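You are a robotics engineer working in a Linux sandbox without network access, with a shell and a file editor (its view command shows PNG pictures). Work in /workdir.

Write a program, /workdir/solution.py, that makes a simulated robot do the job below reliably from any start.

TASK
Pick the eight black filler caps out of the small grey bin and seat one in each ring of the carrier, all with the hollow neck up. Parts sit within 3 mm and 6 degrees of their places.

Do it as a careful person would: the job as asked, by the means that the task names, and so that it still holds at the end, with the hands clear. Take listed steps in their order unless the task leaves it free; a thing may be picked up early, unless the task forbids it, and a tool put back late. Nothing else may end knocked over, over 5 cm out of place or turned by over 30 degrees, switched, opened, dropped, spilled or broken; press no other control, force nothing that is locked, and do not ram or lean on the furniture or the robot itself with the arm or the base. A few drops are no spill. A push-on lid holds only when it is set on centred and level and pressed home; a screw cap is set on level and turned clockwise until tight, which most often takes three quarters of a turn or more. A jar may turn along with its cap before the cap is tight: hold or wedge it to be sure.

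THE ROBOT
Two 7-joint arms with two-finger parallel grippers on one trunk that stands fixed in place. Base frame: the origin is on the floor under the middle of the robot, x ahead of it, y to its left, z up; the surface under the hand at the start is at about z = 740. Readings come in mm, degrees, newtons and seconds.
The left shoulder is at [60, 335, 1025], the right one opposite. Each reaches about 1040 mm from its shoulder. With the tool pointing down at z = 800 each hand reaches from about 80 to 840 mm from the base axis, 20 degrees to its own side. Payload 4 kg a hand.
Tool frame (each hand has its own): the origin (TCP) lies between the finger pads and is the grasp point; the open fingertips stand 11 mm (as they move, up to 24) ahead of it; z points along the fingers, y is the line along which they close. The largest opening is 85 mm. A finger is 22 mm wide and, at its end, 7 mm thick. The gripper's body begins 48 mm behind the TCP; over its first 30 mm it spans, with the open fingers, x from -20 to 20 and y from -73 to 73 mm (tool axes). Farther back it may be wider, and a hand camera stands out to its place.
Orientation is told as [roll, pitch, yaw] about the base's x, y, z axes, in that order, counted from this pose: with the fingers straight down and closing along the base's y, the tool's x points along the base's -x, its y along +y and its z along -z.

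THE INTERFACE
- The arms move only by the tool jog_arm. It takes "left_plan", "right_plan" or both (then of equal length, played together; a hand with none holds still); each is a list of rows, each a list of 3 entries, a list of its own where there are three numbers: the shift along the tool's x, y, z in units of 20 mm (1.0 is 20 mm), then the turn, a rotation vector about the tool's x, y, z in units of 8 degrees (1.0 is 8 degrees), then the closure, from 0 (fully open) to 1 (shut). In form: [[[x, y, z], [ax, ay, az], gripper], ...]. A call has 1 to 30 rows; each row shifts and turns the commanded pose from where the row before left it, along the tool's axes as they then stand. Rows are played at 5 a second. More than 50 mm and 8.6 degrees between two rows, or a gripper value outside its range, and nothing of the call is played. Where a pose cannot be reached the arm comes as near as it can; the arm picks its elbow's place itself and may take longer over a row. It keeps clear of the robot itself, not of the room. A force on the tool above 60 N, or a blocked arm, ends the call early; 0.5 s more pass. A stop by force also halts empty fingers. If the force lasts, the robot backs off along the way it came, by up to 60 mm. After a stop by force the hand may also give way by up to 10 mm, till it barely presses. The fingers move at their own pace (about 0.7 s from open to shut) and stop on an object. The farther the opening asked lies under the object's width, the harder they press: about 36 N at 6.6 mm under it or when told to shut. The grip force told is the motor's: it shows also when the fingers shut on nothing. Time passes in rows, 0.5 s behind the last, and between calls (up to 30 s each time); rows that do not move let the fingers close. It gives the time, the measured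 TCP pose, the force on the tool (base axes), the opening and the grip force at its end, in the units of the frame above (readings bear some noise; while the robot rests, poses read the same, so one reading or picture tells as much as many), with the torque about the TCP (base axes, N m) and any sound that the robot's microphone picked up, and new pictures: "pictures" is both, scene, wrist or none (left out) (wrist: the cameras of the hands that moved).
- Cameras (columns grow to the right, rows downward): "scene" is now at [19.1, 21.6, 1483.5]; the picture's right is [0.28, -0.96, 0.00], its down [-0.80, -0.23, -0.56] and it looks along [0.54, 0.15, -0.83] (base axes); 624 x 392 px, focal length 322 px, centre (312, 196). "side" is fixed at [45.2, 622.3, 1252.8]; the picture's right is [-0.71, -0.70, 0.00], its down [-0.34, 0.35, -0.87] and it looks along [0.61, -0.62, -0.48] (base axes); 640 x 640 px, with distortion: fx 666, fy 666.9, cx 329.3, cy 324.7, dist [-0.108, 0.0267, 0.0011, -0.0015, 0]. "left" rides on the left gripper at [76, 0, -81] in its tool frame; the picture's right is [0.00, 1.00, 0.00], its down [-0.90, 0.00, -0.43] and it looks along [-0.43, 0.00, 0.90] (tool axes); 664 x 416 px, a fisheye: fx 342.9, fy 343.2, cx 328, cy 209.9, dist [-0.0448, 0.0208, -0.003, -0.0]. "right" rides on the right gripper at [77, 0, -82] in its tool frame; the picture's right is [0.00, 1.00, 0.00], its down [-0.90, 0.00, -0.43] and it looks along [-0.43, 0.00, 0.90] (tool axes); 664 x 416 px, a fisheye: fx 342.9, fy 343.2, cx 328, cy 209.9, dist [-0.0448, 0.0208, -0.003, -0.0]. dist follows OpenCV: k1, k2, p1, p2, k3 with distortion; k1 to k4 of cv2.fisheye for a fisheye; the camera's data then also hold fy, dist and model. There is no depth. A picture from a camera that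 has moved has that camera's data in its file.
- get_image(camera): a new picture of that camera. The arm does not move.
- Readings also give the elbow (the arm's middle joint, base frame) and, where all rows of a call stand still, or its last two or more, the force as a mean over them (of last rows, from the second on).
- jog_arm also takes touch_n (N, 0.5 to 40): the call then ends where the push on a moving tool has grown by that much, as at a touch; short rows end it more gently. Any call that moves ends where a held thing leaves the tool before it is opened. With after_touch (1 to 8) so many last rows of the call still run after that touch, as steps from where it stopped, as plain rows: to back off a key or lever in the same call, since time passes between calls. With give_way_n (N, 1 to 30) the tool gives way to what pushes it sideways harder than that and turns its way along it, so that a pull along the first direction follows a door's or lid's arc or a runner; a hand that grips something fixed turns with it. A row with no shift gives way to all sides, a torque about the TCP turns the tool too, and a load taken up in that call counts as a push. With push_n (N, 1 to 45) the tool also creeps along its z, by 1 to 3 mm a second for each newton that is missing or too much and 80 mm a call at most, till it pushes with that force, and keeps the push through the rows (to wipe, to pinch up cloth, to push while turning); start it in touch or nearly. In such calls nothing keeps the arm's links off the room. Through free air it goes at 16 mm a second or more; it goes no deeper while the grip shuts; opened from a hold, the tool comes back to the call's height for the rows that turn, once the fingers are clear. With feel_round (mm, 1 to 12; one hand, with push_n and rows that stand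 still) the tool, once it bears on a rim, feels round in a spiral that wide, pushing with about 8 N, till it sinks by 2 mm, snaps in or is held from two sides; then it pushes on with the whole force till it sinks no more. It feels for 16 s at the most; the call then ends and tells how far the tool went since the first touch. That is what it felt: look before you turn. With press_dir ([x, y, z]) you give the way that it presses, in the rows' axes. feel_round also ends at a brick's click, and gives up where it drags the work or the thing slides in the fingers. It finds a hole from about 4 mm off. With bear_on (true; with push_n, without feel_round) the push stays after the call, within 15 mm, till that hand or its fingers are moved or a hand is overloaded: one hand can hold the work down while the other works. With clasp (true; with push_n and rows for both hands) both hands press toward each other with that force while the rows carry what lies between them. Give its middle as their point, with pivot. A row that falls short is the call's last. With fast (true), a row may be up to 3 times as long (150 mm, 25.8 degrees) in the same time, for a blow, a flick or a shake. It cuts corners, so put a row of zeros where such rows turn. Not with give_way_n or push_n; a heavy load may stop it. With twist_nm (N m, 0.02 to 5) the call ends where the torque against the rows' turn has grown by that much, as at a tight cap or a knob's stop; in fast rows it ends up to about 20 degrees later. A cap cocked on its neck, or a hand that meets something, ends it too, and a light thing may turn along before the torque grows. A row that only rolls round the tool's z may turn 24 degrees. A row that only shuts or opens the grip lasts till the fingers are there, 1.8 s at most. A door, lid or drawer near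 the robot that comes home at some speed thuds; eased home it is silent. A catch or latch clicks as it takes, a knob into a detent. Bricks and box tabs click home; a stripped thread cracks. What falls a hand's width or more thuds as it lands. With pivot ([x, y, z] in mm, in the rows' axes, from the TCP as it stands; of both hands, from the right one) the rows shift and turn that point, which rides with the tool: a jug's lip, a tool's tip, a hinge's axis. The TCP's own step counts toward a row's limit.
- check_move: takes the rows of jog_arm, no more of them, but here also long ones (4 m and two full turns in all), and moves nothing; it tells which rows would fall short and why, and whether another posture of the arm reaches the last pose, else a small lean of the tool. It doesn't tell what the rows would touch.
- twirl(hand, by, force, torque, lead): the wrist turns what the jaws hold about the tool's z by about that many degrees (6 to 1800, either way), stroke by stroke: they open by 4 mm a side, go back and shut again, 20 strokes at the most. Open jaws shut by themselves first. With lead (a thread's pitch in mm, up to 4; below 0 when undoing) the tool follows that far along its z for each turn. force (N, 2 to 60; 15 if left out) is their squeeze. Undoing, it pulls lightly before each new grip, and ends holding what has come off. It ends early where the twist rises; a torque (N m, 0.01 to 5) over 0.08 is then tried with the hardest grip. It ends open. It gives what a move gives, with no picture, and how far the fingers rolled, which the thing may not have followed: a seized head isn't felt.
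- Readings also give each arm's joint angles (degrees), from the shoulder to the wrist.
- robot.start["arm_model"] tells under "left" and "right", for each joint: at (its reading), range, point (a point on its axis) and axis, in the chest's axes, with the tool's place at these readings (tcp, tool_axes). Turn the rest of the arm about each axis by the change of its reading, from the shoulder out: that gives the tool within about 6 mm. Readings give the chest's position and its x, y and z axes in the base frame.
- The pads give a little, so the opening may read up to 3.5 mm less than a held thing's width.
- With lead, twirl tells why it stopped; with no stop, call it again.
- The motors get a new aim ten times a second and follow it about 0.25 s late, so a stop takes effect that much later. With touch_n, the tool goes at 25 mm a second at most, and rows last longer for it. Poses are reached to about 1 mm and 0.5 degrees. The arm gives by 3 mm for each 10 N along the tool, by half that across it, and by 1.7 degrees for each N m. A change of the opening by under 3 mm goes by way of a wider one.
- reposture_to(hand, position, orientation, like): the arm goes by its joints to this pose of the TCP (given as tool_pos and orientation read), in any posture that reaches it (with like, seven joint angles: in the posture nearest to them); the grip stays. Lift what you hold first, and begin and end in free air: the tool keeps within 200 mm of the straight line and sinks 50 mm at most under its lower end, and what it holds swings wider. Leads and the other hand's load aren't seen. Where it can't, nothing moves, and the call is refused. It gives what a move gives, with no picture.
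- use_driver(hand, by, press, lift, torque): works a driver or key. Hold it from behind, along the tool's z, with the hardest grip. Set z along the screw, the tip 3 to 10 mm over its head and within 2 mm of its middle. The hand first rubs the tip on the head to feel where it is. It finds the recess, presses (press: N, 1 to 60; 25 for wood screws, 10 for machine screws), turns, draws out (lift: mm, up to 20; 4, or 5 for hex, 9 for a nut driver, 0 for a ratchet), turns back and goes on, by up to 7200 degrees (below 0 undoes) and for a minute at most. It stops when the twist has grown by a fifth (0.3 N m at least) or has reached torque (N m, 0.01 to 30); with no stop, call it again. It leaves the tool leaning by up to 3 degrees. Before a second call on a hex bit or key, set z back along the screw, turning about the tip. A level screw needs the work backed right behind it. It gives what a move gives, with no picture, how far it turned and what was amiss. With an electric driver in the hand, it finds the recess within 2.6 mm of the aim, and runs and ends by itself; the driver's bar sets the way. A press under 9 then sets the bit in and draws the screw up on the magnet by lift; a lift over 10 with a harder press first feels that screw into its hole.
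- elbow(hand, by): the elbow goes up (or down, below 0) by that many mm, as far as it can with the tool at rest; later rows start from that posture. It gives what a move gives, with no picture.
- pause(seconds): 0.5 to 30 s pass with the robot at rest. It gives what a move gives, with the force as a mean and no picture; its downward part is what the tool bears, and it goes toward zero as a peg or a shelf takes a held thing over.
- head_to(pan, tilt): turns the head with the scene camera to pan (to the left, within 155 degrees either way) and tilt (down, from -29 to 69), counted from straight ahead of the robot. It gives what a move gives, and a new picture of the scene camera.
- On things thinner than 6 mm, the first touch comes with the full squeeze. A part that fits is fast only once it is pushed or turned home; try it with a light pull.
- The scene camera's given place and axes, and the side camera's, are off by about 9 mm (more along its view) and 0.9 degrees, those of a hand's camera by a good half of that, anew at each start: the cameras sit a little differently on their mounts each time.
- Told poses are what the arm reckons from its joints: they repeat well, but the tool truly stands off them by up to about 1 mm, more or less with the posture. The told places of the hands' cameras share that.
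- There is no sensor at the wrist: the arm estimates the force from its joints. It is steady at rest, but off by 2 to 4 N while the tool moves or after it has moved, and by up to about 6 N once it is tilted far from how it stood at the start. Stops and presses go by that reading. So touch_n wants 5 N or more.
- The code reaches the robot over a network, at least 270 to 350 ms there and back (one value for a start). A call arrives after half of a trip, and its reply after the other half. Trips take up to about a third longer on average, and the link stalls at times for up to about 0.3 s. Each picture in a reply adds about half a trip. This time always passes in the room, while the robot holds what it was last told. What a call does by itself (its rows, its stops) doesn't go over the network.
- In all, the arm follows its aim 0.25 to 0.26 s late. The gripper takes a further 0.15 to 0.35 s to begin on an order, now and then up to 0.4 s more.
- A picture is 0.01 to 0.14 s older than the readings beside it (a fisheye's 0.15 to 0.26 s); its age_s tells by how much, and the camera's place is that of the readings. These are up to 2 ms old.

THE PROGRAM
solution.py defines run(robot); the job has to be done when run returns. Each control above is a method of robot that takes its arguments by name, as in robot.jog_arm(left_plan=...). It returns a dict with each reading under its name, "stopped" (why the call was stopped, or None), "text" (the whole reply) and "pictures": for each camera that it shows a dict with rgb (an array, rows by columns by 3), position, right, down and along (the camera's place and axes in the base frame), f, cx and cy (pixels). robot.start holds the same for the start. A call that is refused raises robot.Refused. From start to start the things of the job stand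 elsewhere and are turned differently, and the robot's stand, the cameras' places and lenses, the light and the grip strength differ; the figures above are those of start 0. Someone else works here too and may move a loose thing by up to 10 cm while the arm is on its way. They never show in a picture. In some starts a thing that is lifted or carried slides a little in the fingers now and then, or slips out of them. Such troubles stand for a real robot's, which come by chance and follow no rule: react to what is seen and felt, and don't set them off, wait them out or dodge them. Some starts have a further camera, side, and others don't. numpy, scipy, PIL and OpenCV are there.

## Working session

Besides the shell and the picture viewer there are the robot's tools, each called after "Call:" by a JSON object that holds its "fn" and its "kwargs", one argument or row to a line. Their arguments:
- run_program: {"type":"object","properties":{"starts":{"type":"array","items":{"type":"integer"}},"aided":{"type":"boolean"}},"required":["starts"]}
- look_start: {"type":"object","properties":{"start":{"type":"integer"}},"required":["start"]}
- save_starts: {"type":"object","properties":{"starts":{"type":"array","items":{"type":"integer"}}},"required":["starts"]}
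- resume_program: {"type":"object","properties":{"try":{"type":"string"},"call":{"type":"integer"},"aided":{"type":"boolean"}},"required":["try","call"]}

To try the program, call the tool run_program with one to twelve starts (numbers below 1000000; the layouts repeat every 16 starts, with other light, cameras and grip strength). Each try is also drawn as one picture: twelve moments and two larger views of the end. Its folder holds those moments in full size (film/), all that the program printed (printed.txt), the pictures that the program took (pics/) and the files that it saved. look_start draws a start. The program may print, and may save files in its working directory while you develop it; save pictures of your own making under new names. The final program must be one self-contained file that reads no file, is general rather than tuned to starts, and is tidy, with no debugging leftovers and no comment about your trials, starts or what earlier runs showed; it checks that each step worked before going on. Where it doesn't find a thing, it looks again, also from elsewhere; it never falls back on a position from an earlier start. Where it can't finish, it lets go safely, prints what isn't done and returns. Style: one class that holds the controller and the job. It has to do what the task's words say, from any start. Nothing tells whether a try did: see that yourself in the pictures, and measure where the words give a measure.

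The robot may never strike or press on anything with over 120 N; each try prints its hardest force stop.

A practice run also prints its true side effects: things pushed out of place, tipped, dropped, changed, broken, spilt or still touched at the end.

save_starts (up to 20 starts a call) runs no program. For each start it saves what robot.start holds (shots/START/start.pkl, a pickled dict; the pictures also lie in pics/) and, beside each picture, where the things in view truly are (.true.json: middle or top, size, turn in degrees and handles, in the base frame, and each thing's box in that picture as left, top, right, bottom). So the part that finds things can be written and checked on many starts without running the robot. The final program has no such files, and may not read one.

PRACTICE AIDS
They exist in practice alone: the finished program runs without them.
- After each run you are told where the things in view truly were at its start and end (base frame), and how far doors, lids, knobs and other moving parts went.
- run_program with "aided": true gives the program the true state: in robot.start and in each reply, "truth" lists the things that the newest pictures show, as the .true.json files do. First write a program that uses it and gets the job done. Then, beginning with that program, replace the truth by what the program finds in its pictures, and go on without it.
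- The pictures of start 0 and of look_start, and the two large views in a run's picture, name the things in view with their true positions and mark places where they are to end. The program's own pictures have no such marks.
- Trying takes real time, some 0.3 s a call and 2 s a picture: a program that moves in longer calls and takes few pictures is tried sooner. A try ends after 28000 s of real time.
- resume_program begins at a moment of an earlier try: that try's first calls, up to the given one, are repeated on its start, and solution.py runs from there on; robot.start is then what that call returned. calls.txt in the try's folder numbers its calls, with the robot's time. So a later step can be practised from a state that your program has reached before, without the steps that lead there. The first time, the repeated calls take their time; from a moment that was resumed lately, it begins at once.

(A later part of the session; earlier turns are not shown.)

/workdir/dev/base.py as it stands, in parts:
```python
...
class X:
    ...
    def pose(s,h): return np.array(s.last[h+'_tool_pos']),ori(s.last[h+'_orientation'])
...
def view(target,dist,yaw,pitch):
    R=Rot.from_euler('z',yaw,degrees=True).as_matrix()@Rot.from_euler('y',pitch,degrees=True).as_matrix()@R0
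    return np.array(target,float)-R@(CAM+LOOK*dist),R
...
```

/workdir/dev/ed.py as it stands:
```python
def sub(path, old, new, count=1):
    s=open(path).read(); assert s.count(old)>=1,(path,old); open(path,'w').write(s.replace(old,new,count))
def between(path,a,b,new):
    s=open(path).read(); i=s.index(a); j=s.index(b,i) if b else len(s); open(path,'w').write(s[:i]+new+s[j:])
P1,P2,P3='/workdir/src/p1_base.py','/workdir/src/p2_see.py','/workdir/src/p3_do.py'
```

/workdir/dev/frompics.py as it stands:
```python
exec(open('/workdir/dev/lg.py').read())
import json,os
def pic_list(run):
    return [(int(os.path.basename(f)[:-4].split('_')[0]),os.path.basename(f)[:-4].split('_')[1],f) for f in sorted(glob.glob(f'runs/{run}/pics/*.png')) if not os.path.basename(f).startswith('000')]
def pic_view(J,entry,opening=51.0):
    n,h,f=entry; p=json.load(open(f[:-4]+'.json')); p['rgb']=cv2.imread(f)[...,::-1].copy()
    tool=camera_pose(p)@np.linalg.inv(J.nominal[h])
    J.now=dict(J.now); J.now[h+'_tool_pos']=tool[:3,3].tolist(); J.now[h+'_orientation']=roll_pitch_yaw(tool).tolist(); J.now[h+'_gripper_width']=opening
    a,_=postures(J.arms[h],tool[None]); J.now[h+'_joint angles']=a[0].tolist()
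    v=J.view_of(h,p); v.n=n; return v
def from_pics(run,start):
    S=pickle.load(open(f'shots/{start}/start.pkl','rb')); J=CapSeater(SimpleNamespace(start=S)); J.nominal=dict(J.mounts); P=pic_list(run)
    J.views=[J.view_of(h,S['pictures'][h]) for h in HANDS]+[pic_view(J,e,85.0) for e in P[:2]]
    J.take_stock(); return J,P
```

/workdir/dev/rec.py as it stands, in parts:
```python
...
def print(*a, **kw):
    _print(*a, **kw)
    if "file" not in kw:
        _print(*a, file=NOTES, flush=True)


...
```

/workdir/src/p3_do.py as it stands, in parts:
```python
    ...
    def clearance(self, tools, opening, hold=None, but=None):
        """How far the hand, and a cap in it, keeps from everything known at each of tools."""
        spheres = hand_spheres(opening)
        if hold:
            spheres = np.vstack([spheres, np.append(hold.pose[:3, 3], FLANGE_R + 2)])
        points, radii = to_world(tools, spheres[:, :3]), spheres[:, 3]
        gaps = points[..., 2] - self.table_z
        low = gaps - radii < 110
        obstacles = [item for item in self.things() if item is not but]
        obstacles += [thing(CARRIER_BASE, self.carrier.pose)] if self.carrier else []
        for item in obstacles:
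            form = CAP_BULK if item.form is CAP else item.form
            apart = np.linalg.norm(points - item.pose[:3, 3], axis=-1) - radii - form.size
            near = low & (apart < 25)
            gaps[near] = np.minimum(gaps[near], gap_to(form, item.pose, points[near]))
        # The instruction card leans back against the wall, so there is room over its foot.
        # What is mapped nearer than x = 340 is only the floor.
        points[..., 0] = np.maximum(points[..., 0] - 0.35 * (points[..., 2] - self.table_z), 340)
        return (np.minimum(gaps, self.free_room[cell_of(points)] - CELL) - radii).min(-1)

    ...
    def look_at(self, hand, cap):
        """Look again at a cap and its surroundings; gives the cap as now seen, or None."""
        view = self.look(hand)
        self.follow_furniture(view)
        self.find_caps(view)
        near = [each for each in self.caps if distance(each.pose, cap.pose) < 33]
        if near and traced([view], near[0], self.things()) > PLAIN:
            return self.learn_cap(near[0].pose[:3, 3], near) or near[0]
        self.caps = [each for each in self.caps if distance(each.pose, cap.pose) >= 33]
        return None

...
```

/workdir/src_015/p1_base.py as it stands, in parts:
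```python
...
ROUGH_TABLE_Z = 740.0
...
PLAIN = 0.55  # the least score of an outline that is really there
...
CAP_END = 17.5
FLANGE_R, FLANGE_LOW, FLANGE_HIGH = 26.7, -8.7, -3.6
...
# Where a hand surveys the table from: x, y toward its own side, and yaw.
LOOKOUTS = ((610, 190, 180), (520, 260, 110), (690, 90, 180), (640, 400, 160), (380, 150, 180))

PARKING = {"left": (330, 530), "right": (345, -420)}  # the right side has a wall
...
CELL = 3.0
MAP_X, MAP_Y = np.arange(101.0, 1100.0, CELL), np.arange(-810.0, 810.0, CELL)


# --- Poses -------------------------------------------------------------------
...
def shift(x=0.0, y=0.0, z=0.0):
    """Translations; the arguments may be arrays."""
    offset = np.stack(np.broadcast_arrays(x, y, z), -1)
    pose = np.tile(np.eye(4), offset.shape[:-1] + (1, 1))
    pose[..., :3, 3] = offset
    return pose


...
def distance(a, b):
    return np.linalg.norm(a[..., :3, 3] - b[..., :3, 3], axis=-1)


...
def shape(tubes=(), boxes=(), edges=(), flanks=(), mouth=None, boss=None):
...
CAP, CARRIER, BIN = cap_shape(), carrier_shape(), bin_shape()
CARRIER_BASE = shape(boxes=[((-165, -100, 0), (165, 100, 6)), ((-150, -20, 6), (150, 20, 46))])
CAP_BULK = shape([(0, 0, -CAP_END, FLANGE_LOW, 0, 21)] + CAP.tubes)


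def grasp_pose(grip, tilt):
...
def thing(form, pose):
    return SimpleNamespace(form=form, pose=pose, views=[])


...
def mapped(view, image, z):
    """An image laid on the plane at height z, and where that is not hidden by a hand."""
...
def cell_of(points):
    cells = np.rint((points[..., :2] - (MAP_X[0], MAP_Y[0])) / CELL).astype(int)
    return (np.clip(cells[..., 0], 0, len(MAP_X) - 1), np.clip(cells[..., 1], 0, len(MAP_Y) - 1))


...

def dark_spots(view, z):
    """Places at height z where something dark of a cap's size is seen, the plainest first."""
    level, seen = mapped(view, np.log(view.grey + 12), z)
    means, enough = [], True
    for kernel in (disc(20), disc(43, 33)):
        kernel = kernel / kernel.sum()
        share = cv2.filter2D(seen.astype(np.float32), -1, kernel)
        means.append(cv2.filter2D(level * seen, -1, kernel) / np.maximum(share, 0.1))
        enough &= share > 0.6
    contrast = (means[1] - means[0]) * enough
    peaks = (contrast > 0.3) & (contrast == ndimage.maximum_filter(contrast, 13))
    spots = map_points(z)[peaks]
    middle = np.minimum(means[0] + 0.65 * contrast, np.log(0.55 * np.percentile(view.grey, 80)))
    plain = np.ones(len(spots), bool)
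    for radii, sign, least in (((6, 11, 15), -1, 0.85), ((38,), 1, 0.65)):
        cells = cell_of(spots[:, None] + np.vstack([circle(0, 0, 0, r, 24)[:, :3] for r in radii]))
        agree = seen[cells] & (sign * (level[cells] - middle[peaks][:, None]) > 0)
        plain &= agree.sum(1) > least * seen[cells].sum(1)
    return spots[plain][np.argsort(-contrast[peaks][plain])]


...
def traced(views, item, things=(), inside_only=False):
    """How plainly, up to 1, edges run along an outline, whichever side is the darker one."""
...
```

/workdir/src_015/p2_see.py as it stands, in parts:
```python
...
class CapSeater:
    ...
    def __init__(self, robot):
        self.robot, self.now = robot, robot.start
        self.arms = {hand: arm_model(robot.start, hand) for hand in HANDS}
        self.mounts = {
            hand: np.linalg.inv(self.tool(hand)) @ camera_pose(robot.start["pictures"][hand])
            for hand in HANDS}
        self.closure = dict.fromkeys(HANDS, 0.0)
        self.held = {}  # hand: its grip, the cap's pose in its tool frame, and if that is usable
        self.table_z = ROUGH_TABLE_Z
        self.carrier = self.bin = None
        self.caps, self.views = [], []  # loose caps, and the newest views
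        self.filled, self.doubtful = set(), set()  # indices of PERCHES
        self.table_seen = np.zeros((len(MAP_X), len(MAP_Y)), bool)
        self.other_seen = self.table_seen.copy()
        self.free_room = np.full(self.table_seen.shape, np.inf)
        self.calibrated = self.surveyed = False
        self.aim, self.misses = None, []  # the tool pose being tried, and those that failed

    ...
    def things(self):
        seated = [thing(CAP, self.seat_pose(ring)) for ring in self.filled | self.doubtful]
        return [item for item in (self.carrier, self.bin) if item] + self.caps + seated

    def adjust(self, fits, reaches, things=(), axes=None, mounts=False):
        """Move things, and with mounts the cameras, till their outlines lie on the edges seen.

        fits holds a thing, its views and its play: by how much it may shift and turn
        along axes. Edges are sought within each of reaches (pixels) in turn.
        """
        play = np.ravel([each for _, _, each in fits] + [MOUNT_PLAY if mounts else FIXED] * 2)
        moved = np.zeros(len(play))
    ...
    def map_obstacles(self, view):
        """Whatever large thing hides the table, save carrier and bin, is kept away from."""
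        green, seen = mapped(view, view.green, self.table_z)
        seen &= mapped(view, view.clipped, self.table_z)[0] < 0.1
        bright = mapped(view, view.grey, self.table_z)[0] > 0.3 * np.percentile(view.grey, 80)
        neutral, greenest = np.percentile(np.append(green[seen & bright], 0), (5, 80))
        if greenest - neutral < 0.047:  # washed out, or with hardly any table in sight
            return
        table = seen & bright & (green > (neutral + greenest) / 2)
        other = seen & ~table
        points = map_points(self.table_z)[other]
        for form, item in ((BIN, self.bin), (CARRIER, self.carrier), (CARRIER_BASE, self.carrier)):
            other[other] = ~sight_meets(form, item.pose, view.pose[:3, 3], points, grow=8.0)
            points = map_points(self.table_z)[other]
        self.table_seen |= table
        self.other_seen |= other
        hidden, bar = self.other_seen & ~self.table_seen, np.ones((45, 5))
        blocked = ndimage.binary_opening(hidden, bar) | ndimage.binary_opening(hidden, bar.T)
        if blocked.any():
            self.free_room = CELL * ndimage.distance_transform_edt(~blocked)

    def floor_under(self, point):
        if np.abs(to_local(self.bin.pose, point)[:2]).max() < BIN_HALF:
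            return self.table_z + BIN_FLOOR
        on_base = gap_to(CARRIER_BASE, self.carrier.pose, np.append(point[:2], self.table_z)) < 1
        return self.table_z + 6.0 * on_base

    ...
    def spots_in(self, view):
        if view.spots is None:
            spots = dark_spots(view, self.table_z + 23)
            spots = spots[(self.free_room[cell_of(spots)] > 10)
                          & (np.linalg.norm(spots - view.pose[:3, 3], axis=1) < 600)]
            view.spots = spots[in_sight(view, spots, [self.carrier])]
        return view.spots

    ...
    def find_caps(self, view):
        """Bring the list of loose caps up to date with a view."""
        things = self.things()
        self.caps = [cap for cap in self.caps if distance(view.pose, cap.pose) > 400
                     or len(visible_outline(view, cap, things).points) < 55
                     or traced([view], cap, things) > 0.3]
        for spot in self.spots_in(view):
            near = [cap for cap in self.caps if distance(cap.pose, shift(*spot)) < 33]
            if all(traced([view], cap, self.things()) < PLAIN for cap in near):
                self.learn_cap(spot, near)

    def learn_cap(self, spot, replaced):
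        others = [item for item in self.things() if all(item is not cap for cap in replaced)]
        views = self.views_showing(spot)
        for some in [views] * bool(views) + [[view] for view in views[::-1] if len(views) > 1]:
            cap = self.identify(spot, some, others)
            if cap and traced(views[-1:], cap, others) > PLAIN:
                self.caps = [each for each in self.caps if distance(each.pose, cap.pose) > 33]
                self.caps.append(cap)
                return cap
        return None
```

View /workdir/v/a.png

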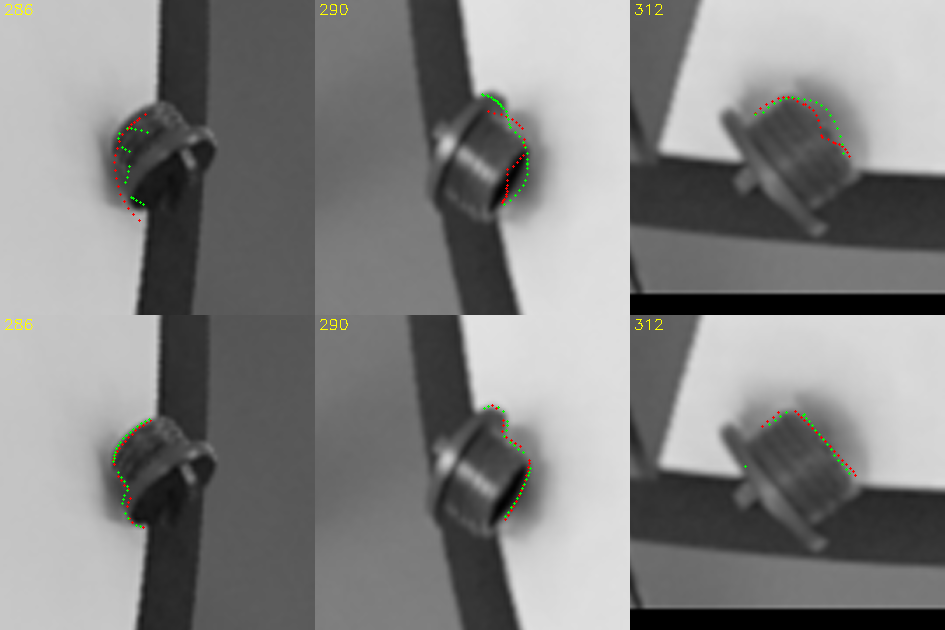

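```bash
cd /workdir && python3 - <<'E'
exec(open('dev/ed.py').read())
sub(P1,"""LOOKOUTS = ((610, 190, 180), (520, 260, 110), (690, 90, 180), (640, 400, 160), (380, 150, 180))
""","""LOOKOUTS = ((610, 190, 180), (520, 260, 110), (690, 90, 180), (640, 400, 160), (380, 150, 180),
            (190, 150, 0))
""")
sub(P1,"""CAP_BULK = shape([(0, 0, -CAP_END, FLANGE_LOW, 0, 21)] + CAP.tubes)
""","""CAP_BULK = shape([(0, 0, -CAP_END, FLANGE_LOW, 0, 21)] + CAP.tubes)
FLOOR = shape(boxes=[((-900, -900, 0), (0, 900, 0))])  # as it shows past the table's front edge
""")
sub(P1,'''def dark_spots(view, z):
    """Places at height z where something dark of a cap's size is seen, the plainest first."""
    level, seen = mapped(view, np.log(view.grey + 12), z)
''','''def dark_spots(view, floor):
    """Places over the table where something dark of a cap's size is seen, the plainest first."""
    eye, edge = view.pose[:3, 3], floor.pose[:3, 3]
    z = edge[2] + 23
    level, seen = mapped(view, np.log(view.grey + 12), z)
    seen[MAP_X < np.interp(z, (edge[2], eye[2]), (edge[0], eye[0]))] = False
''')
sub(P1,"enough &= share > 0.6","enough &= share > 0.45")
sub(P2,"""        self.table_z = ROUGH_TABLE_Z
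""","""        self.table_z, self.table_front = ROUGH_TABLE_Z, MAP_X[0]
""")
sub(P2,"""        return [item for item in (self.carrier, self.bin) if item] + self.caps + seated
""","""        return [item for item in (self.carrier, self.bin) if item] + self.caps + seated

    def floor(self):
        return thing(FLOOR, shift(self.table_front, 0, self.table_z))

    def backdrop(self):
        \"\"\"What hides a loose cap, or is too dark for its outline to show against.\"\"\"
        return self.things() + [self.floor()]
""")
sub(P2,"""            self.free_room = CELL * ndimage.distance_transform_edt(~blocked)
""","""            self.free_room = CELL * ndimage.distance_transform_edt(~blocked)
        past_edge = (MAP_X < FLOOR_WITHIN) & (blocked[:, np.abs(MAP_Y) < 400].mean(1) > 0.3)
        self.table_front = MAP_X[past_edge].max(initial=MAP_X[0])
""")
sub(P1,"""MAP_X, MAP_Y = np.arange(101.0, 1100.0, CELL), np.arange(-810.0, 810.0, CELL)
""","""MAP_X, MAP_Y = np.arange(101.0, 1100.0, CELL), np.arange(-810.0, 810.0, CELL)
FLOOR_WITHIN = 340.0  # up to this x, whatever is not table is floor
""")
between(P3,"        # What is mapped nearer than x = 340","        return (np.minimum(gaps, self.free_room","""        leaning = 0.35 * (points[..., 2] - self.table_z)
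        points[..., 0] = np.maximum(points[..., 0] - leaning, FLOOR_WITHIN)
""")
sub(P2,"""            spots = dark_spots(view, self.table_z + 23)
            spots = spots[(self.free_room[cell_of(spots)] > 10)
                          & (np.linalg.norm(spots - view.pose[:3, 3], axis=1) < 600)]
""","""            spots = dark_spots(view, self.floor())
            free = (self.free_room[cell_of(spots)] > 10) | (spots[:, 0] < self.table_front + 15)
            spots = spots[free & (np.linalg.norm(spots - view.pose[:3, 3], axis=1) < 600)]
""")
sub(P2,"""        things = self.things()
        self.caps = [cap for cap in self.caps if distance(view.pose""","""        things = self.backdrop()
        self.caps = [cap for cap in self.caps if distance(view.pose""")
sub(P2,"if all(traced([view], cap, self.things()) < PLAIN for cap in near):","if all(traced([view], cap, self.backdrop()) < PLAIN for cap in near):")
sub(P2,"others = [item for item in self.things() if all(","others = [item for item in self.backdrop() if all(")
sub(P3,"if near and traced([view], near[0], self.things()) > PLAIN:","if near and traced([view], near[0], self.backdrop()) > PLAIN:")
E
grep -n "floor_under" src/*.py | head; sed -i 's/floor_under/ground_under/g' src/p2_see.py
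cat > dev/t_edge.py <<'E'
exec(open('/workdir/dev/frompics.py').read())
J,P=from_pics('029_start1010',1010)
print(J.table_front,len(J.caps))
J.caps=[]; c=np.array([213,-69,763.]); ims=[]
V=[pic_view(J,e) for e in P if 283<=e[0]<=312]
for v in V: J.map_obstacles(v); print(v.n,J.table_front)
J.views=V; J.filled=set(range(8))
for v in V: print(v.n,J.spots_in(v).tolist())
for v in V[::-1]: J.find_caps(v)
print([(c.pose[:3,3],c.pose[:3,2]*100,len(c.views)) for c in J.caps])
E
python3 dev/t_edge.py; dev/build.sh; awk 'length>100' src/*.py
```

```text
src/p2_see.py:186:    def floor_under(self, point):
src/p2_see.py:197:            poses = shift(*point[:2], self.floor_under(point) + height) @ turn(z=yaws) @ turn(lean)
101.0 8
283 101.0
286 197.0
290 197.0
293 197.0
297 197.0
301 197.0
304 197.0
308 197.0
312 197.0
283 [[476.0, -186.0, 764.052916406967], [473.0, -135.0, 764.052916406967], [752.0, 90.0, 764.052916406967], [539.0, 93.0, 764.052916406967], [635.0, 90.0, 764.052916406967], [692.0, 90.0, 764.052916406967]]
286 [[221.0, -57.0, 764.052916406967], [509.0, 285.0, 764.052916406967], [680.0, 324.0, 764.052916406967], [647.0, 237.0, 764.052916406967]]
290 [[218.0, -75.0, 764.052916406967]]
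293 [[623.0, 255.0, 764.052916406967], [584.0, 534.0, 764.052916406967], [560.0, 447.0, 764.052916406967], [686.0, 396.0, 764.052916406967], [656.0, 312.0, 764.052916406967], [491.0, 69.0, 764.052916406967]]
297 [[623.0, 249.0, 764.052916406967], [749.0, 90.0, 764.052916406967], [626.0, 87.0, 764.052916406967]]
301 [[620.0, 207.0, 764.052916406967], [545.0, 438.0, 764.052916406967], [725.0, 483.0, 764.052916406967], [509.0, 255.0, 764.052916406967], [473.0, 33.0, 764.052916406967], [473.0, -18.0, 764.052916406967], [632.0, 93.0, 764.052916406967], [707.0, 93.0, 764.052916406967]]
304 [[476.0, -153.0, 764.052916406967], [743.0, -210.0, 764.052916406967], [752.0, 84.0, 764.052916406967], [473.0, -117.0, 764.052916406967], [521.0, -210.0, 764.052916406967], [473.0, -66.0, 764.052916406967], [632.0, -210.0, 764.052916406967], [671.0, -210.0, 764.052916406967], [473.0, 18.0, 764.052916406967]]
308 [[524.0, 300.0, 764.052916406967], [629.0, 234.0, 764.052916406967], [659.0, 327.0, 764.052916406967]]
312 [[515.0, 306.0, 764.052916406967], [500.0, 90.0, 764.052916406967], [659.0, 90.0, 764.052916406967], [554.0, 90.0, 764.052916406967]]
[]
1740 solution.py
```

```bash
cd /workdir; ls; ls runs | tail -5; cat dev/build.sh; diff -u src_015/p1_base.py src/p1_base.py; diff -u src_015/p2_see.py src/p2_see.py; diff -u src_015/p3_do.py src/p3_do.py
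```

```text
dev
pics
runs
shots
solution.py
src
src_008b
src_009
src_010
src_011
src_012
src_013
src_014
src_015
start0
v
029_start1007
029_start1008
029_start1009
029_start1010
029_start1011
#!/bin/bash
cd /workdir
if [ "$1" = final ]; then cat src/p1_base.py src/p2_see.py src/p3_do.py > solution.py
else cat src/p1_base.py src/p2_see.py src/p3_do.py dev/rec.py > solution.py; fi
python3 -c "import ast;ast.parse(open('solution.py').read())" && wc -l solution.py
--- src_015/p1_base.py	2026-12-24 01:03:55.588384360 +0000
+++ src/p1_base.py	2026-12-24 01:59:07.420622759 +0000
@@ -66,7 +66,8 @@
         for depth, cost in ((5.0, 20.0), (2.0, 26.0))]
 
 # Where a hand surveys the table from: x, y toward its own side, and yaw.
-LOOKOUTS = ((610, 190, 180), (520, 260, 110), (690, 90, 180), (640, 400, 160), (380, 150, 180))
+LOOKOUTS = ((610, 190, 180), (520, 260, 110), (690, 90, 180), (640, 400, 160), (380, 150, 180),
+            (190, 150, 0))
 
 PARKING = {"left": (330, 530), "right": (345, -420)}  # the right side has a wall
 
@@ -82,6 +83,7 @@
 # The part of the table that is mapped, as cells.
 CELL = 3.0
 MAP_X, MAP_Y = np.arange(101.0, 1100.0, CELL), np.arange(-810.0, 810.0, CELL)
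+FLOOR_WITHIN = 340.0  # up to this x, whatever is not table is floor
 
 
 # --- Poses -------------------------------------------------------------------
@@ -332,6 +334,7 @@
 CAP, CARRIER, BIN = cap_shape(), carrier_shape(), bin_shape()
 CARRIER_BASE = shape(boxes=[((-165, -100, 0), (165, 100, 6)), ((-150, -20, 6), (150, 20, 46))])
 CAP_BULK = shape([(0, 0, -CAP_END, FLANGE_LOW, 0, 21)] + CAP.tubes)
+FLOOR = shape(boxes=[((-900, -900, 0), (0, 900, 0))])  # as it shows past the table's front edge
 
 
 def grasp_pose(grip, tilt):
@@ -631,15 +634,18 @@
     return ((radius <= outer) & (radius > inner)).astype(np.uint8)
 
 
-def dark_spots(view, z):
-    """Places at height z where something dark of a cap's size is seen, the plainest first."""
+def dark_spots(view, floor):
+    """Places over the table where something dark of a cap's size is seen, the plainest first."""
+    eye, edge = view.pose[:3, 3], floor.pose[:3, 3]
+    z = edge[2] + 23
     level, seen = mapped(view, np.log(view.grey + 12), z)
+    seen[MAP_X < np.interp(z, (edge[2], eye[2]), (edge[0], eye[0]))] = False
     means, enough = [], True
     for kernel in (disc(20), disc(43, 33)):
         kernel = kernel / kernel.sum()
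         share = cv2.filter2D(seen.astype(np.float32), -1, kernel)
         means.append(cv2.filter2D(level * seen, -1, kernel) / np.maximum(share, 0.1))
-        enough &= share > 0.6
+        enough &= share > 0.45
     contrast = (means[1] - means[0]) * enough
     peaks = (contrast > 0.3) & (contrast == ndimage.maximum_filter(contrast, 13))
     spots = map_points(z)[peaks]
--- src_015/p2_see.py	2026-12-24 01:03:55.588295660 +0000
+++ src/p2_see.py	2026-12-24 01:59:07.432966448 +0000
@@ -13,7 +13,7 @@
             for hand in HANDS}
         self.closure = dict.fromkeys(HANDS, 0.0)
         self.held = {}  # hand: its grip, the cap's pose in its tool frame, and if that is usable
-        self.table_z = ROUGH_TABLE_Z
+        self.table_z, self.table_front = ROUGH_TABLE_Z, MAP_X[0]
         self.carrier = self.bin = None
         self.caps, self.views = [], []  # loose caps, and the newest views
         self.filled, self.doubtful = set(), set()  # indices of PERCHES
@@ -66,6 +66,13 @@
         seated = [thing(CAP, self.seat_pose(ring)) for ring in self.filled | self.doubtful]
         return [item for item in (self.carrier, self.bin) if item] + self.caps + seated
 
+    def floor(self):
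+        return thing(FLOOR, shift(self.table_front, 0, self.table_z))
+
+    def backdrop(self):
+        """What hides a loose cap, or is too dark for its outline to show against."""
+        return self.things() + [self.floor()]
+
     def adjust(self, fits, reaches, things=(), axes=None, mounts=False):
         """Move things, and with mounts the cameras, till their outlines lie on the edges seen.
 
@@ -173,8 +180,10 @@
         blocked = ndimage.binary_opening(hidden, bar) | ndimage.binary_opening(hidden, bar.T)
         if blocked.any():
             self.free_room = CELL * ndimage.distance_transform_edt(~blocked)
+        past_edge = (MAP_X < FLOOR_WITHIN) & (blocked[:, np.abs(MAP_Y) < 400].mean(1) > 0.3)
+        self.table_front = MAP_X[past_edge].max(initial=MAP_X[0])
 
-    def floor_under(self, point):
+    def ground_under(self, point):
         if np.abs(to_local(self.bin.pose, point)[:2]).max() < BIN_HALF:
             return self.table_z + BIN_FLOOR
         on_base = gap_to(CARRIER_BASE, self.carrier.pose, np.append(point[:2], self.table_z)) < 1
@@ -185,7 +194,7 @@
         offsets = np.transpose(combinations(np.arange(-12, 13, 3.0), np.arange(-12, 13, 3.0), [0]))
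         trials = []
         for lean, height, yaws in RESTS:
-            poses = shift(*point[:2], self.floor_under(point) + height) @ turn(z=yaws) @ turn(lean)
+            poses = shift(*point[:2], self.ground_under(point) + height) @ turn(z=yaws) @ turn(lean)
             trials += best_placed(poses, offsets, views, things)[:2]
         best, least = None, 0.66
         for pose in trials:
@@ -229,9 +238,9 @@
 
     def spots_in(self, view):
         if view.spots is None:
-            spots = dark_spots(view, self.table_z + 23)
-            spots = spots[(self.free_room[cell_of(spots)] > 10)
-                          & (np.linalg.norm(spots - view.pose[:3, 3], axis=1) < 600)]
+            spots = dark_spots(view, self.floor())
+            free = (self.free_room[cell_of(spots)] > 10) | (spots[:, 0] < self.table_front + 15)
+            spots = spots[free & (np.linalg.norm(spots - view.pose[:3, 3], axis=1) < 600)]
             view.spots = spots[in_sight(view, spots, [self.carrier])]
         return view.spots
 
@@ -242,17 +251,17 @@
 
     def find_caps(self, view):
         """Bring the list of loose caps up to date with a view."""
-        things = self.things()
+        things = self.backdrop()
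         self.caps = [cap for cap in self.caps if distance(view.pose, cap.pose) > 400
                      or len(visible_outline(view, cap, things).points) < 55
                      or traced([view], cap, things) > 0.3]
         for spot in self.spots_in(view):
             near = [cap for cap in self.caps if distance(cap.pose, shift(*spot)) < 33]
-            if all(traced([view], cap, self.things()) < PLAIN for cap in near):
+            if all(traced([view], cap, self.backdrop()) < PLAIN for cap in near):
                 self.learn_cap(spot, near)
 
     def learn_cap(self, spot, replaced):
-        others = [item for item in self.things() if all(item is not cap for cap in replaced)]
+        others = [item for item in self.backdrop() if all(item is not cap for cap in replaced)]
         views = self.views_showing(spot)
         for some in [views] * bool(views) + [[view] for view in views[::-1] if len(views) > 1]:
             cap = self.identify(spot, some, others)
--- src_015/p3_do.py	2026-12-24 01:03:55.588357650 +0000
+++ src/p3_do.py	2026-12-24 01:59:07.421764009 +0000
@@ -141,8 +141,8 @@
             near = low & (apart < 25)
             gaps[near] = np.minimum(gaps[near], gap_to(form, item.pose, points[near]))
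         # The instruction card leans back against the wall, so there is room over its foot.
-        # What is mapped nearer than x = 340 is only the floor.
-        points[..., 0] = np.maximum(points[..., 0] - 0.35 * (points[..., 2] - self.table_z), 340)
+        leaning = 0.35 * (points[..., 2] - self.table_z)
+        points[..., 0] = np.maximum(points[..., 0] - leaning, FLOOR_WITHIN)
         return (np.minimum(gaps, self.free_room[cell_of(points)] - CELL) - radii).min(-1)
 
     def effort(self, hand, tools):
@@ -371,7 +371,7 @@
         self.follow_furniture(view)
         self.find_caps(view)
         near = [each for each in self.caps if distance(each.pose, cap.pose) < 33]
-        if near and traced([view], near[0], self.things()) > PLAIN:
+        if near and traced([view], near[0], self.backdrop()) > PLAIN:
             return self.learn_cap(near[0].pose[:3, 3], near) or near[0]
         self.caps = [each for each in self.caps if distance(each.pose, cap.pose) >= 33]
         return None
```

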